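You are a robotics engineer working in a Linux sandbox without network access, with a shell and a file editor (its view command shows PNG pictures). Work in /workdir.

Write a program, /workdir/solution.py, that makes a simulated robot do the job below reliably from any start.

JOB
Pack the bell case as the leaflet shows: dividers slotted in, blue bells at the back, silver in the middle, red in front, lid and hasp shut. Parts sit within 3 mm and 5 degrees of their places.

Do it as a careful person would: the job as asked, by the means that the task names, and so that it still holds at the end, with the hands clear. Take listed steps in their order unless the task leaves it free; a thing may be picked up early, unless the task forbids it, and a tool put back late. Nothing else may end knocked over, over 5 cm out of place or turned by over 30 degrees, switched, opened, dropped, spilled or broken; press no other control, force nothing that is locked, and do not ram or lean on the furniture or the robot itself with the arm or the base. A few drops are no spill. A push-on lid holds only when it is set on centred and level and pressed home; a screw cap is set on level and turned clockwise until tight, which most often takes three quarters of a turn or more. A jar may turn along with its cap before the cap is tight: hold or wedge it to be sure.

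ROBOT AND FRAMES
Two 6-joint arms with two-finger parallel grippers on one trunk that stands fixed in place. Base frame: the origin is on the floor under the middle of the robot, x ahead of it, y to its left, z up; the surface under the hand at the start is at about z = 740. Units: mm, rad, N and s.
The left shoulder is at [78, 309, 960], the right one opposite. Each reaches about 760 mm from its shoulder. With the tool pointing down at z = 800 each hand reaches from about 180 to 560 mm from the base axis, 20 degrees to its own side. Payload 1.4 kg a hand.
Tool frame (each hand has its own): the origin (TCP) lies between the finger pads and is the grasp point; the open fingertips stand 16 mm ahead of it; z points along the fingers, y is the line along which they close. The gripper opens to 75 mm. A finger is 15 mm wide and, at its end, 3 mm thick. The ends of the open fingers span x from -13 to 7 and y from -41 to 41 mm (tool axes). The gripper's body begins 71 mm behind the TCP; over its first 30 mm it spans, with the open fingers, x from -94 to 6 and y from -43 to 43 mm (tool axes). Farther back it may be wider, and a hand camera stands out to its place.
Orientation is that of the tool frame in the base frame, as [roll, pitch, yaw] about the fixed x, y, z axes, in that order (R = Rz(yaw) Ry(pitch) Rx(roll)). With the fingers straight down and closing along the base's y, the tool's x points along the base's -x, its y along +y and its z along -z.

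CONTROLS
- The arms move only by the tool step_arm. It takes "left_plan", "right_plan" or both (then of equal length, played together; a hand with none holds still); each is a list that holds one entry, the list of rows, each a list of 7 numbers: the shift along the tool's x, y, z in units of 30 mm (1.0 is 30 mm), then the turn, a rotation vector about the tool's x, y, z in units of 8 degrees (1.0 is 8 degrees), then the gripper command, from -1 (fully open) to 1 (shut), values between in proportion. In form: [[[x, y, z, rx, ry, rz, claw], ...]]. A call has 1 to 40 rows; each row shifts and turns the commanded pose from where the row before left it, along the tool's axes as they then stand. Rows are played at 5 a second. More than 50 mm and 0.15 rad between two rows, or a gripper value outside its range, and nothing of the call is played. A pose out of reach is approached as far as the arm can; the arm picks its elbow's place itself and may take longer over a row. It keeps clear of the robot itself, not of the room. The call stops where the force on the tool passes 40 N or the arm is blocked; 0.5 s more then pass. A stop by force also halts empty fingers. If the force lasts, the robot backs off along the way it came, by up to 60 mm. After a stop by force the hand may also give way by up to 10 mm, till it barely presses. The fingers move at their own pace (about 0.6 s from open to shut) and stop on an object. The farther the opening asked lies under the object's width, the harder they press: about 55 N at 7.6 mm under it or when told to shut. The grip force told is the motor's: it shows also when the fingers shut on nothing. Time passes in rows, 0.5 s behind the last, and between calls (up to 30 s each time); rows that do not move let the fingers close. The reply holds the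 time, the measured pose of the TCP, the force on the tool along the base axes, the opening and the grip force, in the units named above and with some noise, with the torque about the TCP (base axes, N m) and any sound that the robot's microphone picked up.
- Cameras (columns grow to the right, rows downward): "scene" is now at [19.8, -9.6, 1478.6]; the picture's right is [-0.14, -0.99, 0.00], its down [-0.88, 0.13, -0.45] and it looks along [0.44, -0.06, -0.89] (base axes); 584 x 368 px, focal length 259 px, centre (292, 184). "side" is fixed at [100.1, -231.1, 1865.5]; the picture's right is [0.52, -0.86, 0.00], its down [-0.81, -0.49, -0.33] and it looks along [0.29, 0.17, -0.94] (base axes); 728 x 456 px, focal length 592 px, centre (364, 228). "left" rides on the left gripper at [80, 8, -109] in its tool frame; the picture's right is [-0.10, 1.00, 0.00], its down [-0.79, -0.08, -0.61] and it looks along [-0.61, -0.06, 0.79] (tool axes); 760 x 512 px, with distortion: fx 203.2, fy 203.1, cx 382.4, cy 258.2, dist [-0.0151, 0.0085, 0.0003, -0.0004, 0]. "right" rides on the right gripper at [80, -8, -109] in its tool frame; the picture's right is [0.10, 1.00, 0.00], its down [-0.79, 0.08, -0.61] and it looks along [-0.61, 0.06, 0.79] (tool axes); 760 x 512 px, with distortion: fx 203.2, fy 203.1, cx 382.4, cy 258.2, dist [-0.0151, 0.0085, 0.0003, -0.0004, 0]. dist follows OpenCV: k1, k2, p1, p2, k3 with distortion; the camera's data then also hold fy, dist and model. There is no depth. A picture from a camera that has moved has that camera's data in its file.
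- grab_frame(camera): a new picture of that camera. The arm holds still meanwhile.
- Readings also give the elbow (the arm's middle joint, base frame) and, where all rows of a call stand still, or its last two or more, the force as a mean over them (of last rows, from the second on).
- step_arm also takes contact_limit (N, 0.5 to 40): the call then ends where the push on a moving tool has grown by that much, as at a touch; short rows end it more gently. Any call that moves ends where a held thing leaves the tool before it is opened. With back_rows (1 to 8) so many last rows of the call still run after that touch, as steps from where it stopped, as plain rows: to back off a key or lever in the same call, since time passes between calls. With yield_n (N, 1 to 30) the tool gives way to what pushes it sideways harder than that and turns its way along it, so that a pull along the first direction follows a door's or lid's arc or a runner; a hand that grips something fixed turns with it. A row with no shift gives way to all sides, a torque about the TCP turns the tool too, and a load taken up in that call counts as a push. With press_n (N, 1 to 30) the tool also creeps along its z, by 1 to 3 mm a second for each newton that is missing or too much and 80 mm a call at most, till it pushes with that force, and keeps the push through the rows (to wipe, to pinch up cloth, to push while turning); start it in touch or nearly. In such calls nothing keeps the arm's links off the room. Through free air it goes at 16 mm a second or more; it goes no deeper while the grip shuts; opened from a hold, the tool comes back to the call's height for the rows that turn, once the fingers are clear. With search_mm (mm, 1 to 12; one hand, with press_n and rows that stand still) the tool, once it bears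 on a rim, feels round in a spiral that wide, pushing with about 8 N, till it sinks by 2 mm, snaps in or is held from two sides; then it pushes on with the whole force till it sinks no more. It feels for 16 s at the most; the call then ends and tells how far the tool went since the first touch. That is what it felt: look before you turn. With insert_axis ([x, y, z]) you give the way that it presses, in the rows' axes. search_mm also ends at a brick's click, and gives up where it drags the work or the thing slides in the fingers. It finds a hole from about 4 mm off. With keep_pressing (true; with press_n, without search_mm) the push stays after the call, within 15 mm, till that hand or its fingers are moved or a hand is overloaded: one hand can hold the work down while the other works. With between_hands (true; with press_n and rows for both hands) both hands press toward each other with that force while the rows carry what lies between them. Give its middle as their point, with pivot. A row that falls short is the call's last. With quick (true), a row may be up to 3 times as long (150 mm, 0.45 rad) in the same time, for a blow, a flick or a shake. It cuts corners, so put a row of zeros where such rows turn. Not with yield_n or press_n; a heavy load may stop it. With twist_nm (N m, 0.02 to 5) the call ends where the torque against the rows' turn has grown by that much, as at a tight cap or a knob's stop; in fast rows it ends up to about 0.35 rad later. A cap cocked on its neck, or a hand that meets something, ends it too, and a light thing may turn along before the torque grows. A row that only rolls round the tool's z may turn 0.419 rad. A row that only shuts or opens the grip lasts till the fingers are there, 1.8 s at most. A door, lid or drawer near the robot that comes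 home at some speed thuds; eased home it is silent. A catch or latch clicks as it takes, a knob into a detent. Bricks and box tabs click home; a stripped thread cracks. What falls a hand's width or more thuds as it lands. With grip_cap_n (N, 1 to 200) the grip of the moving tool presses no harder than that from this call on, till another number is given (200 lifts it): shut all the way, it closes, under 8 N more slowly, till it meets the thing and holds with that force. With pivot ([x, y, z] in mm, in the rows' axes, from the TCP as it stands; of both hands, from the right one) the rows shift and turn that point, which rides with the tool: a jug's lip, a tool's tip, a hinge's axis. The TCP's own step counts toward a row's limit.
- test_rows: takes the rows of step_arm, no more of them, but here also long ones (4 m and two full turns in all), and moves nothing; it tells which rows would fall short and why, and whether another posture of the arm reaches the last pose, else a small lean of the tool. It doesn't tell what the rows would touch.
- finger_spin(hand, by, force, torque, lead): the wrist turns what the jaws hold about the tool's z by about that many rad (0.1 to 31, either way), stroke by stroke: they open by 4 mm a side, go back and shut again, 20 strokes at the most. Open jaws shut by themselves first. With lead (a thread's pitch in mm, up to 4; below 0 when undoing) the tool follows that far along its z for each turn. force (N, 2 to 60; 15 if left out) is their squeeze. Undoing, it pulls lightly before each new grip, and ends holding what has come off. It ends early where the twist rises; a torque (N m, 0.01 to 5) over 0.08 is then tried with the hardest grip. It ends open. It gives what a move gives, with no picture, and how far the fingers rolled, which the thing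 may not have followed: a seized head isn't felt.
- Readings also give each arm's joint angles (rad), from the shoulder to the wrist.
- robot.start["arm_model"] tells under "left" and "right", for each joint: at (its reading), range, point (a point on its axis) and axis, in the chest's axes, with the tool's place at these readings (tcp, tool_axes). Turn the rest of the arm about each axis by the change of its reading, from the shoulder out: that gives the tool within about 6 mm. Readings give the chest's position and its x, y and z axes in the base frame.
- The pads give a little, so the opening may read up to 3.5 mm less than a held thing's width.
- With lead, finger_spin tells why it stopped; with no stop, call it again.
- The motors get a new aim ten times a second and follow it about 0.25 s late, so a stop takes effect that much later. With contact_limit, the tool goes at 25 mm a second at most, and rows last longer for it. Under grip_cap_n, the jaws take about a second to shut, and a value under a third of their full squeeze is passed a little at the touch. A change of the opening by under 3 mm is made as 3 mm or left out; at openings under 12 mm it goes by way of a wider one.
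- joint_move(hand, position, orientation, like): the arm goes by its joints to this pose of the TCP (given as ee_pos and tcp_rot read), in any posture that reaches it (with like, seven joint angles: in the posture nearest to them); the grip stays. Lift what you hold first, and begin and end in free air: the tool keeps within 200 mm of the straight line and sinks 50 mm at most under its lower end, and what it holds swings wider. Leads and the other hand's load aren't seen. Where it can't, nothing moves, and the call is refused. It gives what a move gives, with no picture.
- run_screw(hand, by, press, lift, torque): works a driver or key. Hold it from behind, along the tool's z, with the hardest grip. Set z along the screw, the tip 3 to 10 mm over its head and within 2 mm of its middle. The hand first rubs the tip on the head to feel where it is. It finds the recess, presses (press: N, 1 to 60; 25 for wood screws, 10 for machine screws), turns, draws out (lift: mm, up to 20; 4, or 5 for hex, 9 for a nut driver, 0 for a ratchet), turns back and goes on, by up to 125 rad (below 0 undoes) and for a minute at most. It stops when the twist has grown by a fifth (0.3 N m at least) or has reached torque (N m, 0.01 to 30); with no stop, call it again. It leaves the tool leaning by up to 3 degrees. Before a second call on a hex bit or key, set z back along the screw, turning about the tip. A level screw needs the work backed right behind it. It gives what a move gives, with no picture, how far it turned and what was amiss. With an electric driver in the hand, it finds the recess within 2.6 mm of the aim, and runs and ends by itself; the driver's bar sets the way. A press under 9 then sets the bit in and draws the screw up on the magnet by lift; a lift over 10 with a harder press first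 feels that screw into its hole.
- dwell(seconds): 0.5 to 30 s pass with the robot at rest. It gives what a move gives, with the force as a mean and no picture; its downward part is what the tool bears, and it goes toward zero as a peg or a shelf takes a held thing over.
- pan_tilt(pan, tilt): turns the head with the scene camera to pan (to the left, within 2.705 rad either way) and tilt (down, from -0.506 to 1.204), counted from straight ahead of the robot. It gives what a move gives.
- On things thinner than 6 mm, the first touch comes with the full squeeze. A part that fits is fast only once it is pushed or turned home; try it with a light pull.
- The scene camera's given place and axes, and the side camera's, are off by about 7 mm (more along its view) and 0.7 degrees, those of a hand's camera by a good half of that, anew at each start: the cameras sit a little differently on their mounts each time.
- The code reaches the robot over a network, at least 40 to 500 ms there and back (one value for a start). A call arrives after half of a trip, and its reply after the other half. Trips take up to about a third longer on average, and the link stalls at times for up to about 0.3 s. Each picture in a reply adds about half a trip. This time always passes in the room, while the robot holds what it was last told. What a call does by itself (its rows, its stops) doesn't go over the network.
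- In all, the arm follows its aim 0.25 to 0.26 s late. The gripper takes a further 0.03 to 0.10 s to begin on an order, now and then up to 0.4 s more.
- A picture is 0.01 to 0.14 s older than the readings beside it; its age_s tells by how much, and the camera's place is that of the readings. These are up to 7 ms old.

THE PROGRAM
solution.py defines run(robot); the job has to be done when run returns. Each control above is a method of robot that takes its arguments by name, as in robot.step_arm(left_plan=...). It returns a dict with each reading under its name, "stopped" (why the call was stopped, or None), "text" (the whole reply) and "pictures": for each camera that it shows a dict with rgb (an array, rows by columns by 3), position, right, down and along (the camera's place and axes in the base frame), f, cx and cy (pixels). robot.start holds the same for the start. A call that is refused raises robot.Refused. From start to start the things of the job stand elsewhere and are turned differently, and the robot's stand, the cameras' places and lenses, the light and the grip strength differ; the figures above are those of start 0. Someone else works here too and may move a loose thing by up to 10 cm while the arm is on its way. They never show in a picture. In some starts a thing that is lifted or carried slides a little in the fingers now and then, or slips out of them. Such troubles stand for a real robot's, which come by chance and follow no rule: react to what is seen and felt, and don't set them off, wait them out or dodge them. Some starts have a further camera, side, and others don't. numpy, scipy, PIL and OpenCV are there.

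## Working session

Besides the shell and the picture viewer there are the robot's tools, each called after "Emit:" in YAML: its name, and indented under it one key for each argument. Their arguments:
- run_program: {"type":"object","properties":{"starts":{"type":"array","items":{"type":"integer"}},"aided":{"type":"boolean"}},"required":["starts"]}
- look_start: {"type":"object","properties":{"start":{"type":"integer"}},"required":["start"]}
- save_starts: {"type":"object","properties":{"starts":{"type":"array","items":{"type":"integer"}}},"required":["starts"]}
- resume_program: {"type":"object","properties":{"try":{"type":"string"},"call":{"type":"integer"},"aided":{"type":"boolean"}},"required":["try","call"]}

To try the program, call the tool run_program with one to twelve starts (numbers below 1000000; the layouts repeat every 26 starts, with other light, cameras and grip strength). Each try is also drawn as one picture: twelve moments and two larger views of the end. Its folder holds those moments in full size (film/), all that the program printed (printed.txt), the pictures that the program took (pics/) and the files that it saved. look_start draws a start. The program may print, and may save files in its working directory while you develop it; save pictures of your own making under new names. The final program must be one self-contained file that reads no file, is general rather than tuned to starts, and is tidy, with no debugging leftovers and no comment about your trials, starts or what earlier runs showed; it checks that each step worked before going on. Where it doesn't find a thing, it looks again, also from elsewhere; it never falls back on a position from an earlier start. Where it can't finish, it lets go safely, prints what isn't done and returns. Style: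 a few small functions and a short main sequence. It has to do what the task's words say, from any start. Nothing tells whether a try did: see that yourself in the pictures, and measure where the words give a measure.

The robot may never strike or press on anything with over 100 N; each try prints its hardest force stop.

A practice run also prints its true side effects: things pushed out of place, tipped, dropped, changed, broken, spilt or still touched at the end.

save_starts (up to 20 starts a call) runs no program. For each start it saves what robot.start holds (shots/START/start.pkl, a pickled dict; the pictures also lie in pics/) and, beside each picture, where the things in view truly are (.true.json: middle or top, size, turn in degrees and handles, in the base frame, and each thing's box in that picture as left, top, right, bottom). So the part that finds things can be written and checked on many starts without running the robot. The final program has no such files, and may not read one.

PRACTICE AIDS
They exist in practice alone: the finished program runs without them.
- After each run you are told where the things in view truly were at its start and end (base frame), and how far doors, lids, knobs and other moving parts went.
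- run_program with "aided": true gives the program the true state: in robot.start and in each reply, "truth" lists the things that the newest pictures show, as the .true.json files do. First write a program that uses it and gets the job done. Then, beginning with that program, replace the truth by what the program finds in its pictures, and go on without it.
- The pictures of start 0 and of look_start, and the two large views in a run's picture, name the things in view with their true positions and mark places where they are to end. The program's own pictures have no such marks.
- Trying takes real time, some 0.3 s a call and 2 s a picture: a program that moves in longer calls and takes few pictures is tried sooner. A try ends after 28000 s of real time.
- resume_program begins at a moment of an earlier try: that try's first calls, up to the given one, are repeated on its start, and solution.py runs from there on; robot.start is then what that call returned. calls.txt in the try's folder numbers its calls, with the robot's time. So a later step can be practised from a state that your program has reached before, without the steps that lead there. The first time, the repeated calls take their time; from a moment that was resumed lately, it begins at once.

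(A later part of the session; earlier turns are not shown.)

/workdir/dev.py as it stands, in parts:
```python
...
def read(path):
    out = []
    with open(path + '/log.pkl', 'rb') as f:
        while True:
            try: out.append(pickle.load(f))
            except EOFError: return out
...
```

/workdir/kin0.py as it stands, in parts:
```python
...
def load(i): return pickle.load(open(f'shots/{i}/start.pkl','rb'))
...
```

```bash
cd /workdir && cat src/50_table.py src/60_job.py; cat build.py dev.py
```

```text
# ---------------------------------------------------------------- what stands on the table

class Part:
    """A divider or a bell; its pose counts from its holder, which is a thing or an arm."""

    def __init__(self, kind, holder, pose):
        self.kind, self.holder, self.local = kind, holder, pose
        self.is_bell = kind not in ('long', 'short')
        self.half = {'long': LONG, 'short': SHORT}.get(kind)
        self.solid = divider_shape(self.half) if self.half else (np.zeros((0, 4, 3)), BELL_BOXES)
        self.extent = (21, 21, 84) if self.is_bell else (self.half, 2, DIVIDER_HEIGHT)
        self.grip_height, self.lift = (70, 96) if self.is_bell else (38, 62)

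    @property
    def pose(self):
        return self.holder.pose @ self.local

    def shape(self, eye):
        return (bell_outline(eye), []) if self.is_bell else self.solid

    def corners(self):
        x, y, z = self.extent
        return np.array(list(product((-x, 0, x), (-y, y), (0, z / 2))))


class Thing:
    """The case, the rack or the tray."""

    def __init__(self, table, index, name, shape, marks, surround):
        self.table, self.name, self.slots = table, name, slice(12 + 3 * index, 15 + 3 * index)
        self.bare, self.marks, self.surround = shape, marks, surround

    @property
    def pose(self):
        return flat(*self.table.state[self.slots], TABLE)

    def parts(self):
        return [part for part in self.table.parts if part.holder is self]

    def landmarks(self):
        """The parts that help to place the thing; packed bells do not, as they are checked against it."""
        return [part for part in self.parts() if not (part.is_bell and self is self.table.case)]

    def shape(self, eye):
        edges = [moved(part.local, part.shape(apply(inv(part.local), eye))[0]) for part in self.landmarks()]
        return (np.concatenate([self.bare[0]] + edges),
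                self.bare[1] + [block for part in self.parts() if not part.is_bell
                                for block in placed(part.local, part.solid[1])])


class Table:
    """Keeps a Kalman estimate of both arms' joint offsets and of where the things stand."""

    def __init__(self, robot):
        def marks(half_x, half_y, z, limit=np.inf):
            points = ring(half_x, half_y, z, ANY, 20)[:, 0]
            return points[points[:, 0] < limit]

        self.robot, self.parts, self.lid = robot, [], 100.0
        self.left, self.right = self.arms = Arm(robot, 'left', 1), Arm(robot, 'right', -1)
        self.state, self.cov = np.zeros(21), np.diag([1.5 ** 2] * 12 + [0.0] * 9)
        lid = lid_pose(self.lid)
        self.case = Thing(self, 0, 'case', case_shape(),
                          np.r_[marks(80, 88, 52), marks(80, 88, 8), marks(40, 55, 8),
                                apply(lid, np.r_[marks(80, 88, 4), marks(80, 88, 40)])],
                          np.r_[marks(100, 112, 0, 60), apply(lid, marks(100, 112, 45, 60))])
        self.rack = Thing(self, 1, 'rack', rack_shape(), marks(78, 88, 8), marks(98, 108, 8))
        self.tray = Thing(self, 2, 'tray', tray_shape(), marks(117.5, 117.5, 11),
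                          np.r_[marks(103, 103, 11), marks(133, 133, 11)])

    def doubt(self, thing, mm, degrees):
        extra = np.zeros(21)
        extra[thing.slots] = mm ** 2, mm ** 2, degrees ** 2
        return np.diag(extra)

    def spot(self, view, thing):
        """Finds a thing anywhere in a picture of the head camera; tells whether it did."""
        place, share = search_table(view, table_cues(view)[thing.name], thing.marks, thing.surround)
        x, match = fit(view, thing.shape, lambda x: flat(*(place + x * (12, 8, 3)), TABLE), 3, [])
        place = place + x * (12, 8, 3)
        note('spot', thing.name, place, share, match)
        if share < 0.3 or match < 0.25:
            return False
        if norm((place - self.state[thing.slots]) / (30, 30, 5)) > 1:
            self.state[thing.slots] = place
            self.cov[thing.slots], self.cov[:, thing.slots] = 0, 0
        self.cov += self.doubt(thing, 9, 1.5)
        return True

    def blocks(self, arm, *without):
        """What hides things from a hand's camera."""
        return placed(arm.pose, hand_boxes(arm.gap)) + [
            block for part in self.parts if part not in without for block in placed(part.pose, part.solid[1])]

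    def look(self, arm, thing):
        """Fits a thing in a new picture of the hand's camera, and corrects the arm by it."""
        def in_tool(state):
            return inv(forward(arm.side, arm.joints + state[own])) @ flat(*state[thing.slots], TABLE)

        view, own = arm.view(), slice(0, 6) if arm is self.left else slice(6, 12)
        guess, noise = in_tool(self.state), np.diag([0.8, 0.8, 0.8, 0.25, 0.25, 0.25]) ** 2
        slopes = np.stack([untwist(in_tool(self.state + 0.01 * e) @ inv(guess)) / 0.01 for e in np.eye(21)], 1)
        hand, blocks, found = arm.pose, self.blocks(arm, *thing.landmarks()), []
        for mm, degrees, starts in ((2, 1, 150), (12, 5, 700)):
            spread = np.linalg.cholesky(slopes @ (self.cov + self.doubt(thing, mm, degrees)) @ slopes.T + 3 * noise)
            x, match = fit(view, thing.shape, lambda x: hand @ twist(spread @ x) @ guess, 6, blocks, starts)
            found.append((match, *spread @ x))
            if match > 0.55:
                break
        match, *error = max(found)
        surprise = error @ inv(slopes @ self.cov @ slopes.T + noise) @ error
        note('look', arm.name, thing.name, match, np.array(error), surprise)
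        if match < 0.3:
            raise Trouble(f'the {thing.name} is not where it was')
        self.cov += self.doubt(thing, 20, 8) if surprise > 20 else self.doubt(thing, 0.2, 0.1)
        gain = self.cov @ slopes.T @ inv(slopes @ self.cov @ slopes.T + noise)
        self.state, self.cov = self.state + gain @ error, self.cov - gain @ slopes @ self.cov
        self.left.offsets, self.right.offsets = self.state[:6], self.state[6:12]
        arm.fix = thing.pose @ inv(twist(error) @ guess) @ inv(forward(arm.side, arm.joints + arm.offsets))
        view.pose = arm.pose @ arm.mount
        return view

    def measure(self, view, arm, part, spread, starts=60):
        """Refines a part's pose along the axes that the spread allows; returns the match."""
        def change(x):
            return up(part.grip_height) @ twist(axes @ x) @ up(-part.grip_height)

        axes, pose = np.diag(spread)[:, np.array(spread) > 0], part.pose
        blocks = self.blocks(arm, part) + placed(self.case.pose, self.case.bare[1][:4])
        if part.holder is not arm:
            blocks += placed(part.holder.pose, part.holder.bare[1])
        x, match = fit(view, part.shape, lambda x: pose @ change(x), axes.shape[1], blocks, starts)
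        note('measure', part.kind, match, axes @ x)
        part.local = part.local @ change(x)
        return match

    def obstacles(self, *without):
        """What a hand has to keep clear of; the leaflet stands behind the tray."""
        lid = self.case.pose @ lid_pose(self.lid)
        boxes = [box((-86, -95, 0), (86, 95, 46), lid), box((-140, -14, -5), (-86, 14, 30), lid),
                 box((-999, -999, 0), (999, 999, TABLE)), box((150, -260, 0), (300, 200, 330), self.tray.pose)]
        boxes += [wall for thing in (self.case, self.rack, self.tray) for wall in placed(thing.pose, thing.bare[1][:4])]
        return boxes + BODY + [box((-x, -y, 0), (x, y, z), part.pose) for part in self.parts for x, y, z in [part.extent]
                        if part not in without and part.holder not in self.arms]

    def room(self, arm, poses, points, *without):
        """The least of the clearance in mm and the joints' slack in degrees over some poses."""
        return min(clearance(np.concatenate([apply(pose, points) for pose in poses]), self.obstacles(*without)),
                   min(map(arm.slack, poses)) + 2)

    def travel(self, arm, goal):
        """Takes a hand to the goal, drawing it back on the way as far as the lid and the rest require."""
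        def room(route):
            stops = [arm.pose] + route
            return self.room(arm, [pose for a, b in zip(stops, stops[1:])
                                   for pose in blend(a, b, np.linspace(0, 1, 12))], points)

        points = hand_points(max(arm.gap, arm.opening))
        if arm.load:
            points = np.r_[points, apply(arm.load.local, arm.load.corners())]
        height = max(arm.pose[2, 3], goal[2, 3], TABLE + 150)
        routes = [[goal]] + [[frame((-back, 0, height - pose[2, 3])) @ pose for pose in (arm.pose, goal)] + [goal]
                             for back in (0, 40, 80, 120, 160)]
        enough = min(self.room(arm, [arm.pose, goal], points) - 2, 15)
        route = max(routes, key=lambda route: min(room(route), enough))
        note('travel', arm.name, len(route), room(route), enough)
        for pose in route:
            arm.go(pose)


# ---------------------------------------------------------------- looking

def note(*words):
    pass


def park(table, arm):
    goal = tool((240, 480 * arm.side, 960), 0, 0)
    if norm(arm.pose[:3, 3] - goal[:3, 3]) > 40:
        table.travel(arm, goal)


def survey(table):
    """Finds the three things with the head camera, from other directions if need be."""
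    missing = [table.case, table.rack, table.tray]
    for pan, tilt in ((0.1, 1.08), (0.45, 1.0), (-0.35, 1.0), (0.1, 0.85)):
        table.robot.pan_tilt(pan=pan, tilt=tilt)
        view = View(table.robot.grab_frame(camera='scene')['pictures']['scene'])
        missing = [thing for thing in missing if not table.spot(view, thing)]
        if not missing:
            return
    raise Trouble(f'the {missing[0].name} was not found')


def calibrate(table, arm):
    """Finds where the hand's camera truly sits, from the open fingers in its picture."""
    spread, found = np.array([3, 3, 5, 0.5, 0.5, 0.5]), []
    for heading in (20, 50, -10):
        table.travel(arm, tool((340, 400 * arm.side, 910), heading * arm.side, 5))
        view, edges = arm.view(), finger_edges(arm.gap, arm.side)
        view.pose = np.eye(4)
        x, match = fit(view, lambda _: (edges, []), lambda x: twist(x * spread) @ inv(arm.told_mount), 6, [])
        found.append((match, *x))
        note('calibrate', match, x * spread)
        if match > 0.78:
            break
    arm.mount = arm.told_mount @ inv(twist(max(found)[1:] * spread))


def overlook(table, arm, thing, turn=0):
    """Looks at a thing from well above its front."""
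    height = 220 if thing is table.tray else 170
    poses = [thing.pose @ tool((x, y, height), heading, tilt) for y, heading, x, tilt in
             product((0, 40 * arm.side), (turn, turn - 25 * arm.side), (-60, -30, -90, 0), (25, 10, 40))]
    points = hand_points(arm.gap)
    table.travel(arm, max(poses, key=lambda pose: min(table.room(arm, [pose], points), 20)))
    return table.look(arm, thing)


def find_bells(table, wanted):
    """Finds the bells of the wanted colours that stand on the tray or around it."""
    def stand(x, y):
        return flat(x, y, 0, TRAY_FLOOR * (max(abs(x), abs(y)) < 120))

    arm, tray, wanted = table.right, table.tray, list(wanted)
    table.parts = [part for part in table.parts if part.holder is not tray]
    for turn in (0, 35, -30):
        view = overlook(table, arm, tray, turn)
        blocks = placed(arm.pose, hand_boxes(arm.gap)) + placed(table.case.pose, [box((-90, -99, 0), (90, 99, 56))])
        for score, x, y in search_bells(view, lambda x, y: tray.pose @ stand(x, y), 200, blocks):
            if score < 0.38 or any(norm(part.local[:2, 3] - (x, y)) < 36 for part in tray.parts()):
                continue
            colour = bell_colour(view, tray.pose @ stand(x, y), apply(tray.pose, grid(0, 0, 100, 100, 20, TRAY_FLOOR)))
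            note('bell', colour, score, x, y)
            if colour in wanted:
                wanted.remove(colour)
                table.parts.append(Part(colour, tray, stand(x, y)))
        if not wanted:
            return
    raise Trouble(f'a {wanted[0]} bell was not found')


# ---------------------------------------------------------------- packing

def grasp_pose(part, heading, tilt):
    """The hand in the frame of a part that it holds."""
    return tool((0, 0, part.grip_height), heading, tilt)


def best_heading(table, arm, part, place, tilt):
    """How well, and with which heading, a hand can hold a part at a place and above it."""
    def merit(heading):
        low = place @ grasp_pose(part, heading, tilt)
        poses = [low, up(part.lift / 2) @ low, up(part.lift) @ low]
        return min(table.room(arm, poses, hand_points(26), part), 14) - 0.02 * abs(arm.solve(low)[5])

    return max((merit(heading), heading) for heading in (range(-180, 180, 12) if part.is_bell else (0, 180)))


def plan(table, arm, part, goal):
    """The merit, tilt and headings of the best grasp that suits both the part's place and the goal."""
    options = []
    for tilt in (22, 30, 38) if part.is_bell else (5, 15, 25, 35, 42):
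        (here, take), (there, put) = (best_heading(table, arm, part, place, tilt) for place in (part.pose, goal))
        options.append((min(here, there) - 0.03 * tilt, tilt, take, put))
    return max(options)


def pick(table, arm, part, heading, tilt):
    holder = part.holder
    grasp = grasp_pose(part, heading, tilt)
    arm.opening = 26
    table.travel(arm, up(part.lift) @ part.pose @ grasp)
    if table.measure(table.look(arm, holder), arm, part, (3, 3, 0, 0, 0, 0) if part.is_bell else (3, 0.5, 0, 0, 0, 0.3)) < 0.25:
        raise Trouble(f'a {part.kind} part is not where it was')
    arm.go(up(34) @ part.pose @ grasp, 12)
    if part.is_bell:
        table.measure(arm.view(), arm, part, (1.5, 1.5, 1.5, 0, 0, 0))
    else:
        table.measure(table.look(arm, holder), arm, part, (1, 0.5, 0, 0, 0, 0.3))
    arm.settle(part.pose @ grasp)
    arm.grip(0)
    note('grip', arm.gap, untwist(inv(grasp) @ inv(part.pose) @ arm.pose))
    shift = untwist(inv(arm.pose) @ part.pose @ grasp)
    part.local = twist(shift * (1, 0, 1, 0, 1, 0)) @ inv(grasp_pose(part, 0, tilt))
    part.holder, arm.load = arm, part
    arm.go(up(part.lift) @ arm.pose, 10)


def put(table, arm, holder, place, heading):
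    part = arm.load

    def hand(height, along=0):
        return holder.pose @ place @ flat(along, 0, heading, height) @ inv(part.local)

    table.travel(arm, hand(part.lift))
    view = table.look(arm, holder)
    table.measure(view, arm, part, (2, 0.3, 2, 0.3, 2, 0) if part.is_bell else (1, 0.3, 1.5, 0.2, 1.5, 0.2))
    arm.go(hand(55), 10)
    view = table.look(arm, holder)
    if part.is_bell:
        table.measure(view, arm, part, (1, 0.3, 1, 0.3, 1, 0))
        arm.settle(hand(46), part.local[:3, 3], 2)
        arm.settle(hand(0.5), part.local[:3, 3])
    else:
        arm.settle(hand(49.5), part.local[:3, 3])
        for height, along in ((36, 0), (15, 0), (-3, 0), (-10, 3), (-10, -3), (-20, 6), (-20, -6)):
            stopped = arm.move(hand(height, along), 4, touching=True)
            error = untwist(inv(holder.pose @ place @ flat(0, 0, heading)) @ part.pose)
            note('down', height, stopped, error)
            if error[2] < 1.2:
                break
        arm.move(arm.pose, touching=True)
    note('at', untwist(inv(holder.pose @ place @ flat(0, 0, heading)) @ part.pose))
    part.local, part.holder, arm.load = place, holder, None
    arm.grip(24)
    arm.go(up(part.lift) @ arm.pose, 12)
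    table.measure(table.look(arm, holder), arm, part, (1.5, 1.5, 0, 0, 0, 0) if part.is_bell else (1, 1, 3, 0, 2, 0.5))


def choose(table, kind, place):
    """The arm, part, grasp and destination for the next move; a bell may first change places on the tray."""
    loose = [part for part in table.parts if part.kind == kind and part.holder is not table.case]
    for arm in [table.right, table.left] if loose[0].is_bell else [table.left]:
        options = [(plan(table, arm, part, table.case.pose @ place), part) for part in loose]
        (merit, *grasp), part = max(options, key=lambda option: option[0])
        note('plan', arm.name, merit, grasp)
        if merit > 6 or not part.is_bell:
            return arm, part, grasp, table.case, place
    spots = [flat(x, y, 0, z) for x, y, z in grid(0, 0, 75, 75, 37.5, TRAY_FLOOR)
             if all(norm(other.local[:2, 3] - (x, y)) > 50 for other in table.tray.parts())]
    spot = max(spots, key=lambda spot: best_heading(table, table.left, part, table.tray.pose @ spot, 30))
    return table.right, part, plan(table, table.right, part, table.tray.pose @ spot)[1:], table.tray, spot


def pack(table, kind, place):
    for _ in range(4):
        arm, part, (tilt, take, leave), holder, spot = choose(table, kind, place)
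        park(table, table.left if arm is table.right else table.right)
        try:
            pick(table, arm, part, take, tilt)
            try:
                put(table, arm, holder, spot, leave)
            except Trouble as trouble:
                if not arm.load or arm.gap < 0.7:
                    raise
                print(table.robot.n, kind, trouble)
                park(table, arm)
                survey(table)
                put(table, arm, holder, spot, leave)
        except Trouble as trouble:
            note('TROUBLE', trouble)
            print(table.robot.n, kind, trouble, arm.pose[:3, 3].round())
            if arm.load and arm.gap < 0.7:
                part.holder, arm.load = table.tray, None
                if not part.is_bell:
                    table.robot.dwell(seconds=2)
                    raise
            arm.opening = 26
            arm.go(up(30) @ arm.pose)
            park(table, arm)
            survey(table)
            if part.is_bell:
                find_bells(table, [other.kind for other in table.tray.parts()])
            continue
        if holder is table.case:
            return


def run(robot):
    table = Table(robot)
    for arm in table.arms:
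        arm.go(tool((240, 480 * arm.side, 960), 0, 0))
    table.parts += [Part(kind, table.rack, flat(x, 0, 90, TRAY_FLOOR))
                    for kind, x in (('long', 60), ('long', 20), ('short', -20), ('short', -60))]
    survey(table)
    calibrate(table, table.right)
    find_bells(table, ['blue', 'silver', 'red'] * 3)
    park(table, table.right)
    calibrate(table, table.left)
    overlook(table, table.left, table.rack)
    try:
        overlook(table, table.left, table.case)
    except Trouble as trouble:
        print(table.robot.n, trouble)
        park(table, table.left)
        survey(table)
        overlook(table, table.left, table.case)
    steps = [('long', flat(x, 0, 90, CASE_FLOOR)) for x in (26.25, -26.25)]
    steps += [('short', flat(0, y, 0, CASE_FLOOR)) for y in (-29.25, 29.25)]
    steps += [(colour, flat(x, y, 0, CASE_FLOOR)) for colour, x in (('blue', 52.5), ('silver', 0), ('red', -52.5))
              for y in (58.5, 0, -58.5)]
    try:
        for kind, place in steps:
            pack(table, kind, place)
    except Trouble as trouble:
        print('not done:', trouble)
    for arm in table.arms:
        park(table, arm)
import glob,sys
src=''.join(open(f).read() for f in sorted(glob.glob('/workdir/src/*.py'))).rstrip()+'\n'
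open('/workdir/core.py','w').write(src)
mode=sys.argv[1] if len(sys.argv)>1 else ''
if mode=='final': open('/workdir/solution.py','w').write(src)
if mode=='dev':
    extra=open(sys.argv[2]).read() if len(sys.argv)>2 else ''
    open('/workdir/solution.py','w').write(src+'\n\nimport sys; sys.path.insert(0,"/workdir"); import dev\n'+extra+'\n_run=run\ndef run(robot):\n    dev.hook(globals()); _run(dev.Logged(robot))\n')
"""Development only: logs every call of the robot with its reply into log.pkl."""
import pickle, numpy as np
class Logged:
    def __init__(s, robot):
        s._r = robot; s.start = robot.start; s.Refused = robot.Refused; s._f = open('log.pkl', 'wb'); s.n = 0
        s._put('start', {}, robot.start)
    def _put(s, name, kw, r):
        pickle.dump((name, kw, r), s._f); s._f.flush()
    def __getattr__(s, name):
        fn = getattr(s._r, name)
        def call(**kw):
            r = fn(**kw); s._last = r; s.n += 1; s._put(name, kw, r); return r
        return call
def read(path):
    out = []
    with open(path + '/log.pkl', 'rb') as f:
        while True:
            try: out.append(pickle.load(f))
            except EOFError: return out
def shots(path):
    """[(call number, camera, picture, last readings)]"""
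    out = []; last = None
    for i, (name, kw, r) in enumerate(read(path)):
        if 'left_ee_pos' in r: last = r
        if name == 'grab_frame':
            for c, p in r['pictures'].items(): out.append((i, c, p, last))
    return out

CUR=[None]
_oi=Logged.__init__
def _ni(s,robot): _oi(s,robot); CUR[0]=s; s.loud=0
Logged.__init__=_ni
def note(*w):
    f=lambda x: np.array2string(np.asarray(x,float),precision=1,suppress_small=True,max_line_width=200,floatmode='fixed') if isinstance(x,(np.ndarray,list,tuple)) else '%.2f'%x if isinstance(x,float) else str(x)
    line='%3d '%(CUR[0].n if CUR[0] else 0)+' '.join(map(f,w))
    if CUR[0] is None or getattr(CUR[0],'loud',0): print(line)
    else: open('notes.txt','a').write(line+'\n')
def hook(g): g['note']=note
class Replay:
    """plays back a log: for checking vision offline (valid as long as the calls stay the same in kind)"""
    class Refused(Exception): pass
        s.L=read(path); s.start=s.L[0][2]; s.n=0; s.loud=1; CUR[0]=s
    def __getattr__(s,name):
        def call(**kw):
            if name=='grab_frame':
                while s.L[s.n+1][0]!='grab_frame': s.n+=1
            elif s.L[s.n+1][0]=='grab_frame': return next(r for n,k,r in s.L[s.n::-1] if 'left_ee_pos' in r)
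            s.n+=1; return s.L[s.n][2]
        return call
```

```bash
cd /workdir && cat x_lid.py lay.py ov.py cap.py ev.py; ls runs; ls runs/015_start10; tail -5 runs/015_start10/calls.txt
```

```text
import pickle
def hasp_pose(lid,hasp): return lid_pose(lid)@frame((-88,0,11),(0,hasp,0))
def run(robot):
    table=Table(robot); arm=table.left
    for a in table.arms: a.go(tool((240, 480 * a.side, 960), 0, 0))
    rng=np.random.default_rng(0); out=[]
    for a in table.arms:
      for k in range(150):
        while True:
            T=tool((rng.uniform(170,400),a.side*rng.uniform(-150,250),rng.uniform(780,930)),-a.side*rng.uniform(-20,90),rng.uniform(0,60))
            if a.slack(T)>2: break
        e=untwist(inv(forward(a.side,a.aim))@T)/(30,30,30,8,8,8)
        r=robot.test_rows(**{a.name+'_plan':[[[*map(float,e),-1]]]}); out.append((a.side,T,r['text']))
    pickle.dump(out,open('reach.pkl','wb'))
    survey(table); calibrate(table,arm); overlook(table,arm,table.rack); overlook(table,arm,table.case); robot.loud=1
    C=table.case.pose
    def truth(tag):
        T=robot.grab_frame(camera='left')['truth']
        print(tag,[(t['name'][-4:],t.get('now'),t['centre']) for t in T if 'l case'==t['name'][-6:] or 'hasp' in t['name']])
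    def at(lid): return C@tool(apply(hasp_pose(lid,80),(0,0,-32)),0,30+max(lid,0)*.25)
    def snd(r): return [l for l in r['text'].split('\n') if not l.startswith(('left','right','chest','head','clock'))]
    arm.opening=50
    table.travel(arm,at(100)@up(-70)); arm.go(at(100),10)
    arm.opening=0; arm.play([np.zeros(6)]*6,grip_cap_n=10)
    note(arm.follow([at(a) for a in np.linspace(100,-2,40)[1:]],touching=True))
    arm.grip(50); truth('free')
    arm.go(arm.pose@up(-50)); arm.grip(12)
    def push(h,tilt=40): return C@tool(apply(hasp_pose(0,h),(-2,0,-32)),0,tilt)@frame((0,0,-16))
    arm.go(push(110)); truth('pre')
    for h0,h1 in ((110,70),(70,40),(40,20),(20,5),(5,-5),(-5,-15)):
        st=arm.follow([push(a) for a in np.linspace(h0,h1,8)[1:]],touching=True); r=robot._last; note(h1,st,apply(inv(C)@arm.pose,(0,0,16)),r['left_mean force'],str(snd(r))); truth('')
    for k in range(1,5):
        arm.follow([C@frame((7*k,0,-3*k))@inv(C)@push(-15)]*3,touching=True); r=robot._last; note(k,apply(inv(C)@arm.pose,(0,0,16)),r['left_mean force'],str(snd(r))); truth('')
    arm.go(up(30)@push(40),10); truth('end')
import json,pickle,numpy as np,core
from core import *
class Fake:
    def __init__(s,n): s.start=pickle.load(open(f'/workdir/shots/{n}/start.pkl','rb'))
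def truth(n):
    import glob
    out={}
    for f in sorted(glob.glob(f'/workdir/shots/{n}/pics/*.true.json')):
        for t in json.load(open(f))['things']: out[(t['name'],tuple(t['centre']))]=t
    return list(out.values())
def layout(n):
    T=truth(n); tb=Table(Fake(n))
    def g(name): return next(t for t in T if t['name']==name)
    c=g('bell case'); h=(c['yaw']+90+180)%360-180; tb.state[tb.case.slots]=[*apply(flat(*c['centre'][:2],h),(4,0,0))[:2],h]
    D=[t for t in T if t['name'].endswith(' divider')]; tb.state[tb.rack.slots]=[*np.mean([t['centre'] for t in D],0)[:2],(D[0]['yaw']+180)%180-90]
    B=[t for t in T if t['name'].endswith('souvenir bell')]; tb.state[tb.tray.slots]=[*np.mean([t['centre'] for t in B],0)[:2],(np.median([(t['yaw']+45)%90 for t in B])-45)]
    for t in T:
        if t['name'].endswith('souvenir bell'):
            q=apply(inv(tb.tray.pose),t['centre']); tb.parts.append(Part(t['name'].split()[0],tb.tray,flat(q[0],q[1],0,6)))
    return tb
"""replays a run with core.py and draws the fitted edges: ov.py rundir call,call,... [crop] [scale]"""
import sys,dev,core,ba,numpy as np,cv2,importlib.util
d=sys.argv[1]; want=[int(x) for x in sys.argv[2].split(',')]; crop=tuple(map(int,sys.argv[3].split(','))) if len(sys.argv)>3 else (200,60,560,330); sc=int(sys.argv[4]) if len(sys.argv)>4 else 2
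sp=importlib.util.spec_from_file_location('sol',d+'/solution.py'); S=importlib.util.module_from_spec(sp); sp.loader.exec_module(S)
R=dev.Replay(d); ims={}; of=S.fit
def fit(view,shape,pose_at,size,blocks,*a,**k):
    x,q=of(view,shape,pose_at,size,blocks,*a,**k)
    if R.n in want:
        T=pose_at(x); e,own=shape(S.apply(S.inv(T),view.pose[:3,3])); P=S.apply(T,e[:,0]); P=P[view.shows(P,S.placed(T,own)+list(blocks))]
        class V: rgb=next(iter(R.L[R.n][2]['pictures'].values()))['rgb']
        first=R.n not in ims
        ims[R.n]=ba.overlay(V,view.pixels(P),None,sc,(0,255,0) if first else (0,255,255),ims.get(R.n),1.4)
    return x,q
S.fit=fit
def note(*w):
    if R.n>max(want): raise IndexError
S.note=note
try: S._run(R)
except IndexError: pass
ba.save('v/a.png',[ims[n][crop[1]*sc:crop[3]*sc,crop[0]*sc:crop[2]*sc] for n in want if n in ims],2 if len(want)<5 else 3)
"""replays runs and stores the belief at each look/measure: cap.py rundir... -> rundir/cap.pkl"""
import sys,dev,numpy as np,importlib.util,pickle,glob,io,contextlib
for d in sum([sorted(glob.glob(a)) for a in sys.argv[1:]],[]):
    sp=importlib.util.spec_from_file_location('sol',d+'/solution.py'); S=importlib.util.module_from_spec(sp); sp.loader.exec_module(S)
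    R=dev.Replay(d); out={}
    def keep(tb,arm,view,what):
        old=out.get(R.n,{}).get('what',[])
        out[R.n]=dict(n=R.n,arm=arm.name,cam=view.pose.copy(),hand=arm.pose,gap=arm.gap,what=old+[what],things={t.name:t.pose for t in (tb.case,tb.rack,tb.tray)},
                      parts=[(p.kind,p.holder.name,p.pose) for p in tb.parts])
    ol,om=S.Table.look,S.Table.measure
    def look(tb,arm,thing,*a,**k):
        v=ol(tb,arm,thing,*a,**k); keep(tb,arm,v,thing.name); return v
    def measure(tb,view,arm,part,*a,**k):
        m=om(tb,view,arm,part,*a,**k); keep(tb,arm,view,tb.parts.index(part)); return m
    S.Table.look,S.Table.measure=look,measure
    try:
        with contextlib.redirect_stdout(io.StringIO()): S._run(R)
    except (IndexError,StopIteration): pass
    for n,c in out.items(): c['pic']=R.L[n][2]['pictures'][c['arm']]; c['truth']=R.L[n][2].get('truth')
    pickle.dump(list(out.values()),open(d+'/cap.pkl','wb')); print(d,len(out))
"""placement errors from the truth in an aided log"""
import sys,dev,numpy as np,glob
from core import *
np.set_printoptions(suppress=True,linewidth=200,precision=1,floatmode='fixed')
def casepose(T):
    c=next(t for t in T if t['name']=='bell case'); return flat(*c['centre'][:2],c['yaw']+90,740)@frame((4,0,0))
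def errors(T):
    C=casepose(T); out={}
    for t in T:
        q=apply(inv(C),t['centre'])
        if t['name'].endswith('souvenir bell') and abs(q[0])<80 and abs(q[1])<90:
            k=(int(round(q[0]/52.5)),int(round(q[1]/58.5))); out[k]=(t['name'][0],q[0]-52.5*k[0],q[1]-58.5*k[1],q[2]-50.2,t['tilt'])
    return out
if __name__=='__main__':
  for d in sum([sorted(glob.glob(a)) for a in sys.argv[1:]],[]):
    L=dev.read(d); E={}
    for n,k,r in L:
        if n=='grab_frame' and any(t['name']=='bell case' for t in r.get('truth',[])): E.update(errors(r['truth']))
    print(d,' '.join('%s(%.1f,%.1f)'%v[:3]+('' if abs(v[3])<1.2 and v[4]<2 else '!z%.0f t%.0f'%v[3:]) for k,v in sorted(E.items(),reverse=True)))
003_start0
004_start0
005_start10
005_start12
005_start14
005_start21
005_start24
005_start3
006_start2
007_start0
008_start4
009_start0
010_start0
011_start0
012_start0
013_start0
014_start0
015_start0
015_start10
015_start24
015_start4
calls.txt
cap.pkl
film
film.png
log.pkl
notes.txt
pics
printed.txt
solution.py
357 616.5 s step_arm
358 618.0 s step_arm
359 620.6 s step_arm
360 620.7 s grab_frame
361 627.4 s step_arm
```

View /workdir/start0/pics/000_side.png

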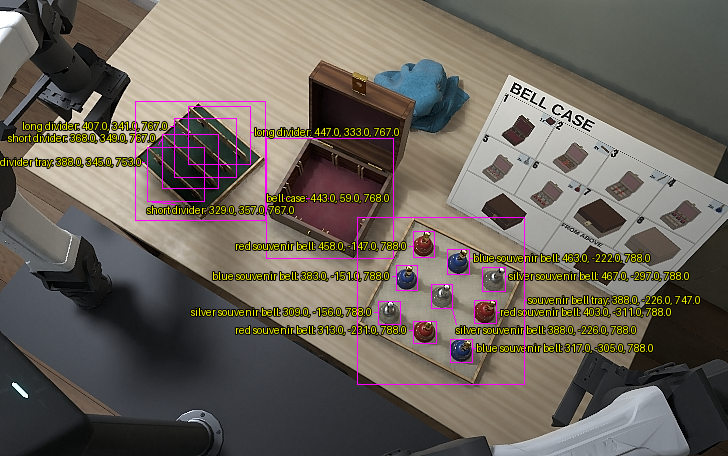

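```bash
cd /workdir && for d in runs/00[6-9]* runs/01[0-4]*; do echo == $d; head -c 300 $d/printed.txt; grep -l hasp_pose $d/solution.py; done 2>/dev/null | head -80
```

```text
== runs/006_start2
arr 3.6 [-0.28 -0.25  1.   -0.86 -0.35 -0.53] [ 0.28  0.25 -1.    0.86  0.35  0.53] [-1.2  1.7 -2.7] [1.6, -1.3, 2.1] None
dw 7.3 [-0.29 -0.21  0.8  -0.63 -0.32 -0.23] [ 0.29  0.21 -0.8   0.63  0.32  0.23] [-1.1  1.6 -2.1] [0.1, -0.2, 0.7] None
0.2 8.2 [-0.17 -0.05  0.41 -0.2  -0.21 -0.14] [ 0.37  0== runs/007_start0
  4 spot case [459.2  56.2   4.2] 0.6630678 0.60
  4 spot rack [400.0 343.9 -11.4] 0.5592271 0.65
  4 spot tray [ 396.8 -227.6    3.3] 0.7133649 0.53
  4 travel left 1 22.16 15
  6 calibrate 0.91 [ 1.4  5.1  8.1 -0.1  0.1 -0.0]
  6 travel left 1 37.56 15
  8 look left rack 0.63 [11.5 -0.6 -0.4 -1.4 == runs/008_start4
 14 jump [-1.1 -0.2 -0.5] [7.8 6.6 5.7] [ 0.5 -0.8  1.9 -0.2  0.8  1.6] [1.5 1.3 1.1 1.3 1.6 1.4]
 26 ramp4 [-0.8  0.0 -0.4] [7.6 5.4 6.2] [0.1 0.3 0.7 0.4 0.7 1.6] [1.0 1.6 2.3 2.4 1.4 2.0]
 38 ramp.6 [-1.2 -0.2 -0.8] [8.1 4.2 8.1] [ 0.6 -1.1  3.2 -2.1  1.0  2.7] [0.9 2.0 1.9 1.6 0.9 1.0]
 50 none == runs/009_start0
  4 spot case [459.4  56.2   4.1] 0.6608033 0.60
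  4 spot rack [399.6 344.2 -11.3] 0.5501829 0.73
  4 spot tray [ 396.8 -227.8    3.2] 0.72003245 0.54
  4 travel left 1 22.10 15
  6 calibrate 0.91 [ 1.4  5.1  8.1 -0.1  0.1 -0.0]
  6 travel left 1 37.66 15
  8 look left rack 0.61 [ 9.4  0.9 -0.1 -1.3runs/009_start0/solution.py
== runs/010_start0
 10 travel left 1 32.75 15
 15 30 [-6.4 -1.5  2.3 -0.3 -0.9 -1.0] [1.1 0.4 1.1] 25.70 []
free [('case', None, [442.0, 60.0, 768.0]), ('hasp', 80.1, [364.0, 55.0, 900.0]), (' lid', 29.1, [473.0, 62.0, 867.0])]
 20 10 [-2.3 -2.6  0.3 -0.1 -0.5 -0.4] [ 0.7 -0.2  1.3] 25.90 []
free [('case', None, [442.runs/010_start0/solution.py
== runs/011_start0
310 travel left 1 32.56 15
315 None
free [('case', None, [444.0, 59.0, 768.0]), ('hasp', 79.5, [336.0, 52.0, 804.0])]
pre [('case', None, [444.0, 59.0, 768.0]), ('hasp', 79.5, [336.0, 52.0, 804.0])]
322 70 None [-117.5    1.1   64.3] [-2.9  0.8  5.7] []
 [('case', None, [444.0, 59.0, 768.0]), ('haspruns/011_start0/solution.py
== runs/012_start0
blue stopped in row 8 (right hand): the held thing left the tool; the commanded pose is now the measured one
Traceback (most recent call last):
Traceback (most recent call last):
  File "solution.py", line 917, in run
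    dev.h== runs/014_start0
('far', 'A') [2.05 2.39 3.31 2.51] [2.4 3.5 6.2 4.3]
('far', 'B') [1.43 1.49 1.22 0.8 ] [1.9 2.3 2.2 1.4]
('far', 'C') [1.18 0.94 1.16 0.72] [1.8 1.7 1.9 0.9]
('far', 'D') [1.22 0.91 0.63 1.1 ] [1.4 1.5 0.9 1.5]
('far', 'E') [0.86 0.65 0.82 0.69] [1.3 0.8 0.9 1.1]
('mid', 'A') [1.15 0.65 1.27 1.92] 
```

```bash
cd /workdir && python3 -c "
import json
for t in json.load(open('shots/0/pics/000_side.true.json'))['things']:
    if 'case' in t['name'] or 'hasp' in t['name'] or 'lid' in t['name']: print(t)
d=json.load(open('shots/0/pics/000_side.true.json')); print([k for k in d])
"
```

```text
{'name': 'bell case', 'centre': [443.0, 59.0, 768.0], 'size': [189.0, 179.0, 56.0], 'yaw': -86.0, 'tilt': 0, 'foot_top_z': [740.0, 796.0], 'box': [266, 138, 393, 258]}
['time_s', 'things']
```

```bash
cd /workdir && cat runs/011_start0/printed.txt | cut -c1-250; cat runs/010_start0/printed.txt | cut -c1-250 | head -30; python3 -c "
import dev
L=dev.read('runs/011_start0')
for t in L[-3][2].get('truth',[]) or L[-1][2].get('truth',[]): 
    if 'case' in t['name'] or 'hasp' in t['name']: print(t)
for t in L[-1][2].get('truth',[]): 
    if 'case' in t['name'] or 'hasp' in t['name']: print(t)
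"
```

```text
310 travel left 1 32.56 15
315 None
free [('case', None, [444.0, 59.0, 768.0]), ('hasp', 79.5, [336.0, 52.0, 804.0])]
pre [('case', None, [444.0, 59.0, 768.0]), ('hasp', 79.5, [336.0, 52.0, 804.0])]
322 70 None [-117.5    1.1   64.3] [-2.9  0.8  5.7] []
 [('case', None, [444.0, 59.0, 768.0]), ('hasp', 74.5, [336.0, 52.0, 802.0])]
324 40 None [-110.4    0.8   50.2] [-5.7  2.4  7.0] []
 [('case', None, [444.0, 59.0, 768.0]), ('hasp', 48.9, [341.0, 53.0, 792.0])]
326 20 None [-104.9    0.2   41.7] [-6.3  2.2  6.3] []
 [('case', None, [444.0, 59.0, 768.0]), ('hasp', 26.4, [349.0, 53.0, 786.0])]
328 5 None [-102.3   -0.4   32.7] [-5.7  2.0  3.6] []
 [('case', None, [444.0, 59.0, 768.0]), ('hasp', 15.0, [353.0, 53.0, 784.0])]
330 -5 None [-99.6   0.8  30.4] [-6.4  1.9  3.6] []
 [('case', None, [444.0, 59.0, 768.0]), ('hasp', 9.8, [356.0, 53.0, 784.0])]
332 -15 None [-95.9   3.0  29.9] [-7.6  2.0  2.6] []
 [('case', None, [446.0, 60.0, 768.0]), ('hasp', 7.3, [359.0, 54.0, 784.0])]
334 1 [-87.9   3.8  29.5] [-5.0 -0.0  2.6] []
 [('case', None, [454.0, 60.0, 768.0]), ('hasp', 6.8, [366.0, 56.0, 784.0])]
336 2 [-82.6   1.9  28.9] [-7.3  0.4  4.5] []
 [('case', None, [458.0, 60.0, 768.0]), ('hasp', 5.7, [371.0, 55.0, 783.0])]
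338 3 [-75.1   1.1  28.5] [-8.4  0.8  5.8] []
 [('case', None, [465.0, 60.0, 768.0]), ('hasp', 5.1, [379.0, 56.0, 783.0])]
340 4 [-68.5   1.2  28.5] [-9.6  1.7  7.2] []
 [('case', None, [471.0, 60.0, 768.0]), ('hasp', 4.5, [385.0, 56.0, 783.0])]
end [('case', None, [471.0, 60.0, 768.0]), ('hasp', 4.5, [385.0, 56.0, 783.0])]
 10 travel left 1 32.75 15
 15 30 [-6.4 -1.5  2.3 -0.3 -0.9 -1.0] [1.1 0.4 1.1] 25.70 []
free [('case', None, [442.0, 60.0, 768.0]), ('hasp', 80.1, [364.0, 55.0, 900.0]), (' lid', 29.1, [473.0, 62.0, 867.0])]
 20 10 [-2.3 -2.6  0.3 -0.1 -0.5 -0.4] [ 0.7 -0.2  1.3] 25.90 []
free [('case', None, [442.0, 60.0, 768.0]), ('hasp', 80.2, [338.0, 53.0, 836.0]), (' lid', 9.2, [452.0, 61.0, 842.0])]
 25 -2 [-4.9 -0.9 -3.5 -0.2 -0.6 -0.1] [-2.7  2.4  6.3] 25.90 []
free [('case', None, [442.0, 61.0, 768.0]), ('hasp', 80.0, [334.0, 54.0, 804.0]), (' lid', -0.0, [446.0, 61.0, 828.0])]
end [('case', None, [442.0, 61.0, 768.0]), ('hasp', 80.0, [334.0, 54.0, 804.0]), (' lid', -0.0, [446.0, 61.0, 828.0])]
pre [('case', None, [451.0, 61.0, 768.0]), ('hasp', 76.7, [344.0, 55.0, 809.0]), (' lid', 1.6, [456.0, 61.0, 831.0])]
 34 70 [-98.5   0.5  41.5] [-7.5  2.9 10.2] []
 [('case', None, [451.0, 61.0, 768.0]), ('hasp', 75.3, [344.0, 55.0, 802.0]), (' lid', -0.0, [455.0, 61.0, 828.0])]
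 37 40 [-86.7  -1.5  36.7] [-12.6   2.5  13.8] []
 [('case', None, [461.0, 59.0, 768.0]), ('hasp', 62.2, [355.0, 54.0, 797.0]), (' lid', -0.0, [465.0, 60.0, 828.0])]
 40 20 [-74.9  -1.7  18.9] [-4.5  2.2  4.3] []
 [('case', None, [462.0, 59.0, 768.0]), ('hasp', 59.4, [357.0, 54.0, 796.0]), (' lid', -0.0, [466.0, 60.0, 828.0])]
 43 5 [-72.4  -1.1  16.9] [-8.2  2.5  5.3] []
 [('case', None, [462.0, 59.0, 768.0]), ('hasp', 59.4, [357.0, 54.0, 796.0]), (' lid', -0.0, [466.0, 60.0, 828.0])]
 46 -5 [-66.1  -2.2  16.7] [-7.3  0.8  5.5] []
 [('case', None, [469.0, 59.0, 768.0]), ('hasp', 59.4, [363.0, 53.0, 796.0]), (' lid', -0.0, [472.0, 59.0, 828.0])]
 49 -15 [-61.4  -1.6  16.7] [-8.1  2.3  4.8] []
 [('case', None, [474.0, 59.0, 768.0]), ('hasp', 59.4, [368.0, 54.0, 796.0]), (' lid', -0.0, [477.0, 59.0, 828.0])]
 52 1 [-53.4  -1.7  16.7] [-6.9  2.4  4.1] []
 [('case', None, [482.0, 60.0, 768.0]), ('hasp', 59.3, [376.0, 54.0, 796.0]), (' lid', -0.0, [485.0, 60.0, 828.0])]
 55 2 [-47.3  -1.7  16.7] [-7.0  1.8  4.6] []
 [('case', None, [488.0, 60.0, 768.0]), ('hasp', 59.3, [382.0, 54.0, 796.0]), (' lid', -0.0, [491.0, 60.0, 828.0])]
 58 3 [-40.1  -1.8  16.6] [-7.8  1.4  4.4] []
 [('case', None, [495.0, 60.0, 768.0]), ('hasp', 59.3, [389.0, 54.0, 796.0]), (' lid', -0.0, [498.0, 60.0, 828.0])]
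 61 4 [-32.0  -1.8  16.6] [-7.5  2.0  4.1] []
 [('case', None, [503.0, 60.0, 768.0]), ('hasp', 59.3, [397.0, 55.0, 796.0]), (' lid', -0.0, [506.0, 61.0, 828.0])]
end [('case', None, [418.0, 66.0, 768.0]), ('hasp', 59.4, [316.0, 62.0, 830.0]), (' lid', 10.1, [429.0, 66.0, 843.0])]
{'name': 'bell case', 'centre': [471.0, 60.0, 768.0], 'size': [189.0, 179.0, 56.0], 'yaw': -87.0, 'tilt': 0, 'foot_top_z': [740.0, 796.0]}
{'name': 'brass hasp', 'centre': [385.0, 56.0, 783.0], 'moves': 'turns', 'axis': [-0.04, 1.0, 0.0], 'pivot': [388.0, 56.0, 808.0], 'now': 4.5, 'shut_open': [0.0, 100.0]}
{'name': 'bell case lid', 'centre': [475.0, 60.0, 828.0], 'handles': [[392.0, 6.0, 816.0]], 'moves': 'turns', 'axis': [-0.04, 1.0, 0.0], 'pivot': [562.0, 64.0, 796.0], 'now': -0.0, 'shut_open': [0.0, 100.0]}
{'name': 'bell case', 'centre': [471.0, 60.0, 768.0], 'size': [189.0, 179.0, 56.0], 'yaw': -87.0, 'tilt': 0, 'foot_top_z': [740.0, 796.0]}
{'name': 'brass hasp', 'centre': [385.0, 56.0, 783.0], 'moves': 'turns', 'axis': [-0.04, 1.0, 0.0], 'pivot': [388.0, 56.0, 808.0], 'now': 4.5, 'shut_open': [0.0, 100.0]}
{'name': 'bell case lid', 'centre': [475.0, 60.0, 828.0], 'handles': [[392.0, 6.0, 816.0]], 'moves': 'turns', 'axis': [-0.04, 1.0, 0.0], 'pivot': [562.0, 64.0, 796.0], 'now': -0.0, 'shut_open': [0.0, 100.0]}
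```

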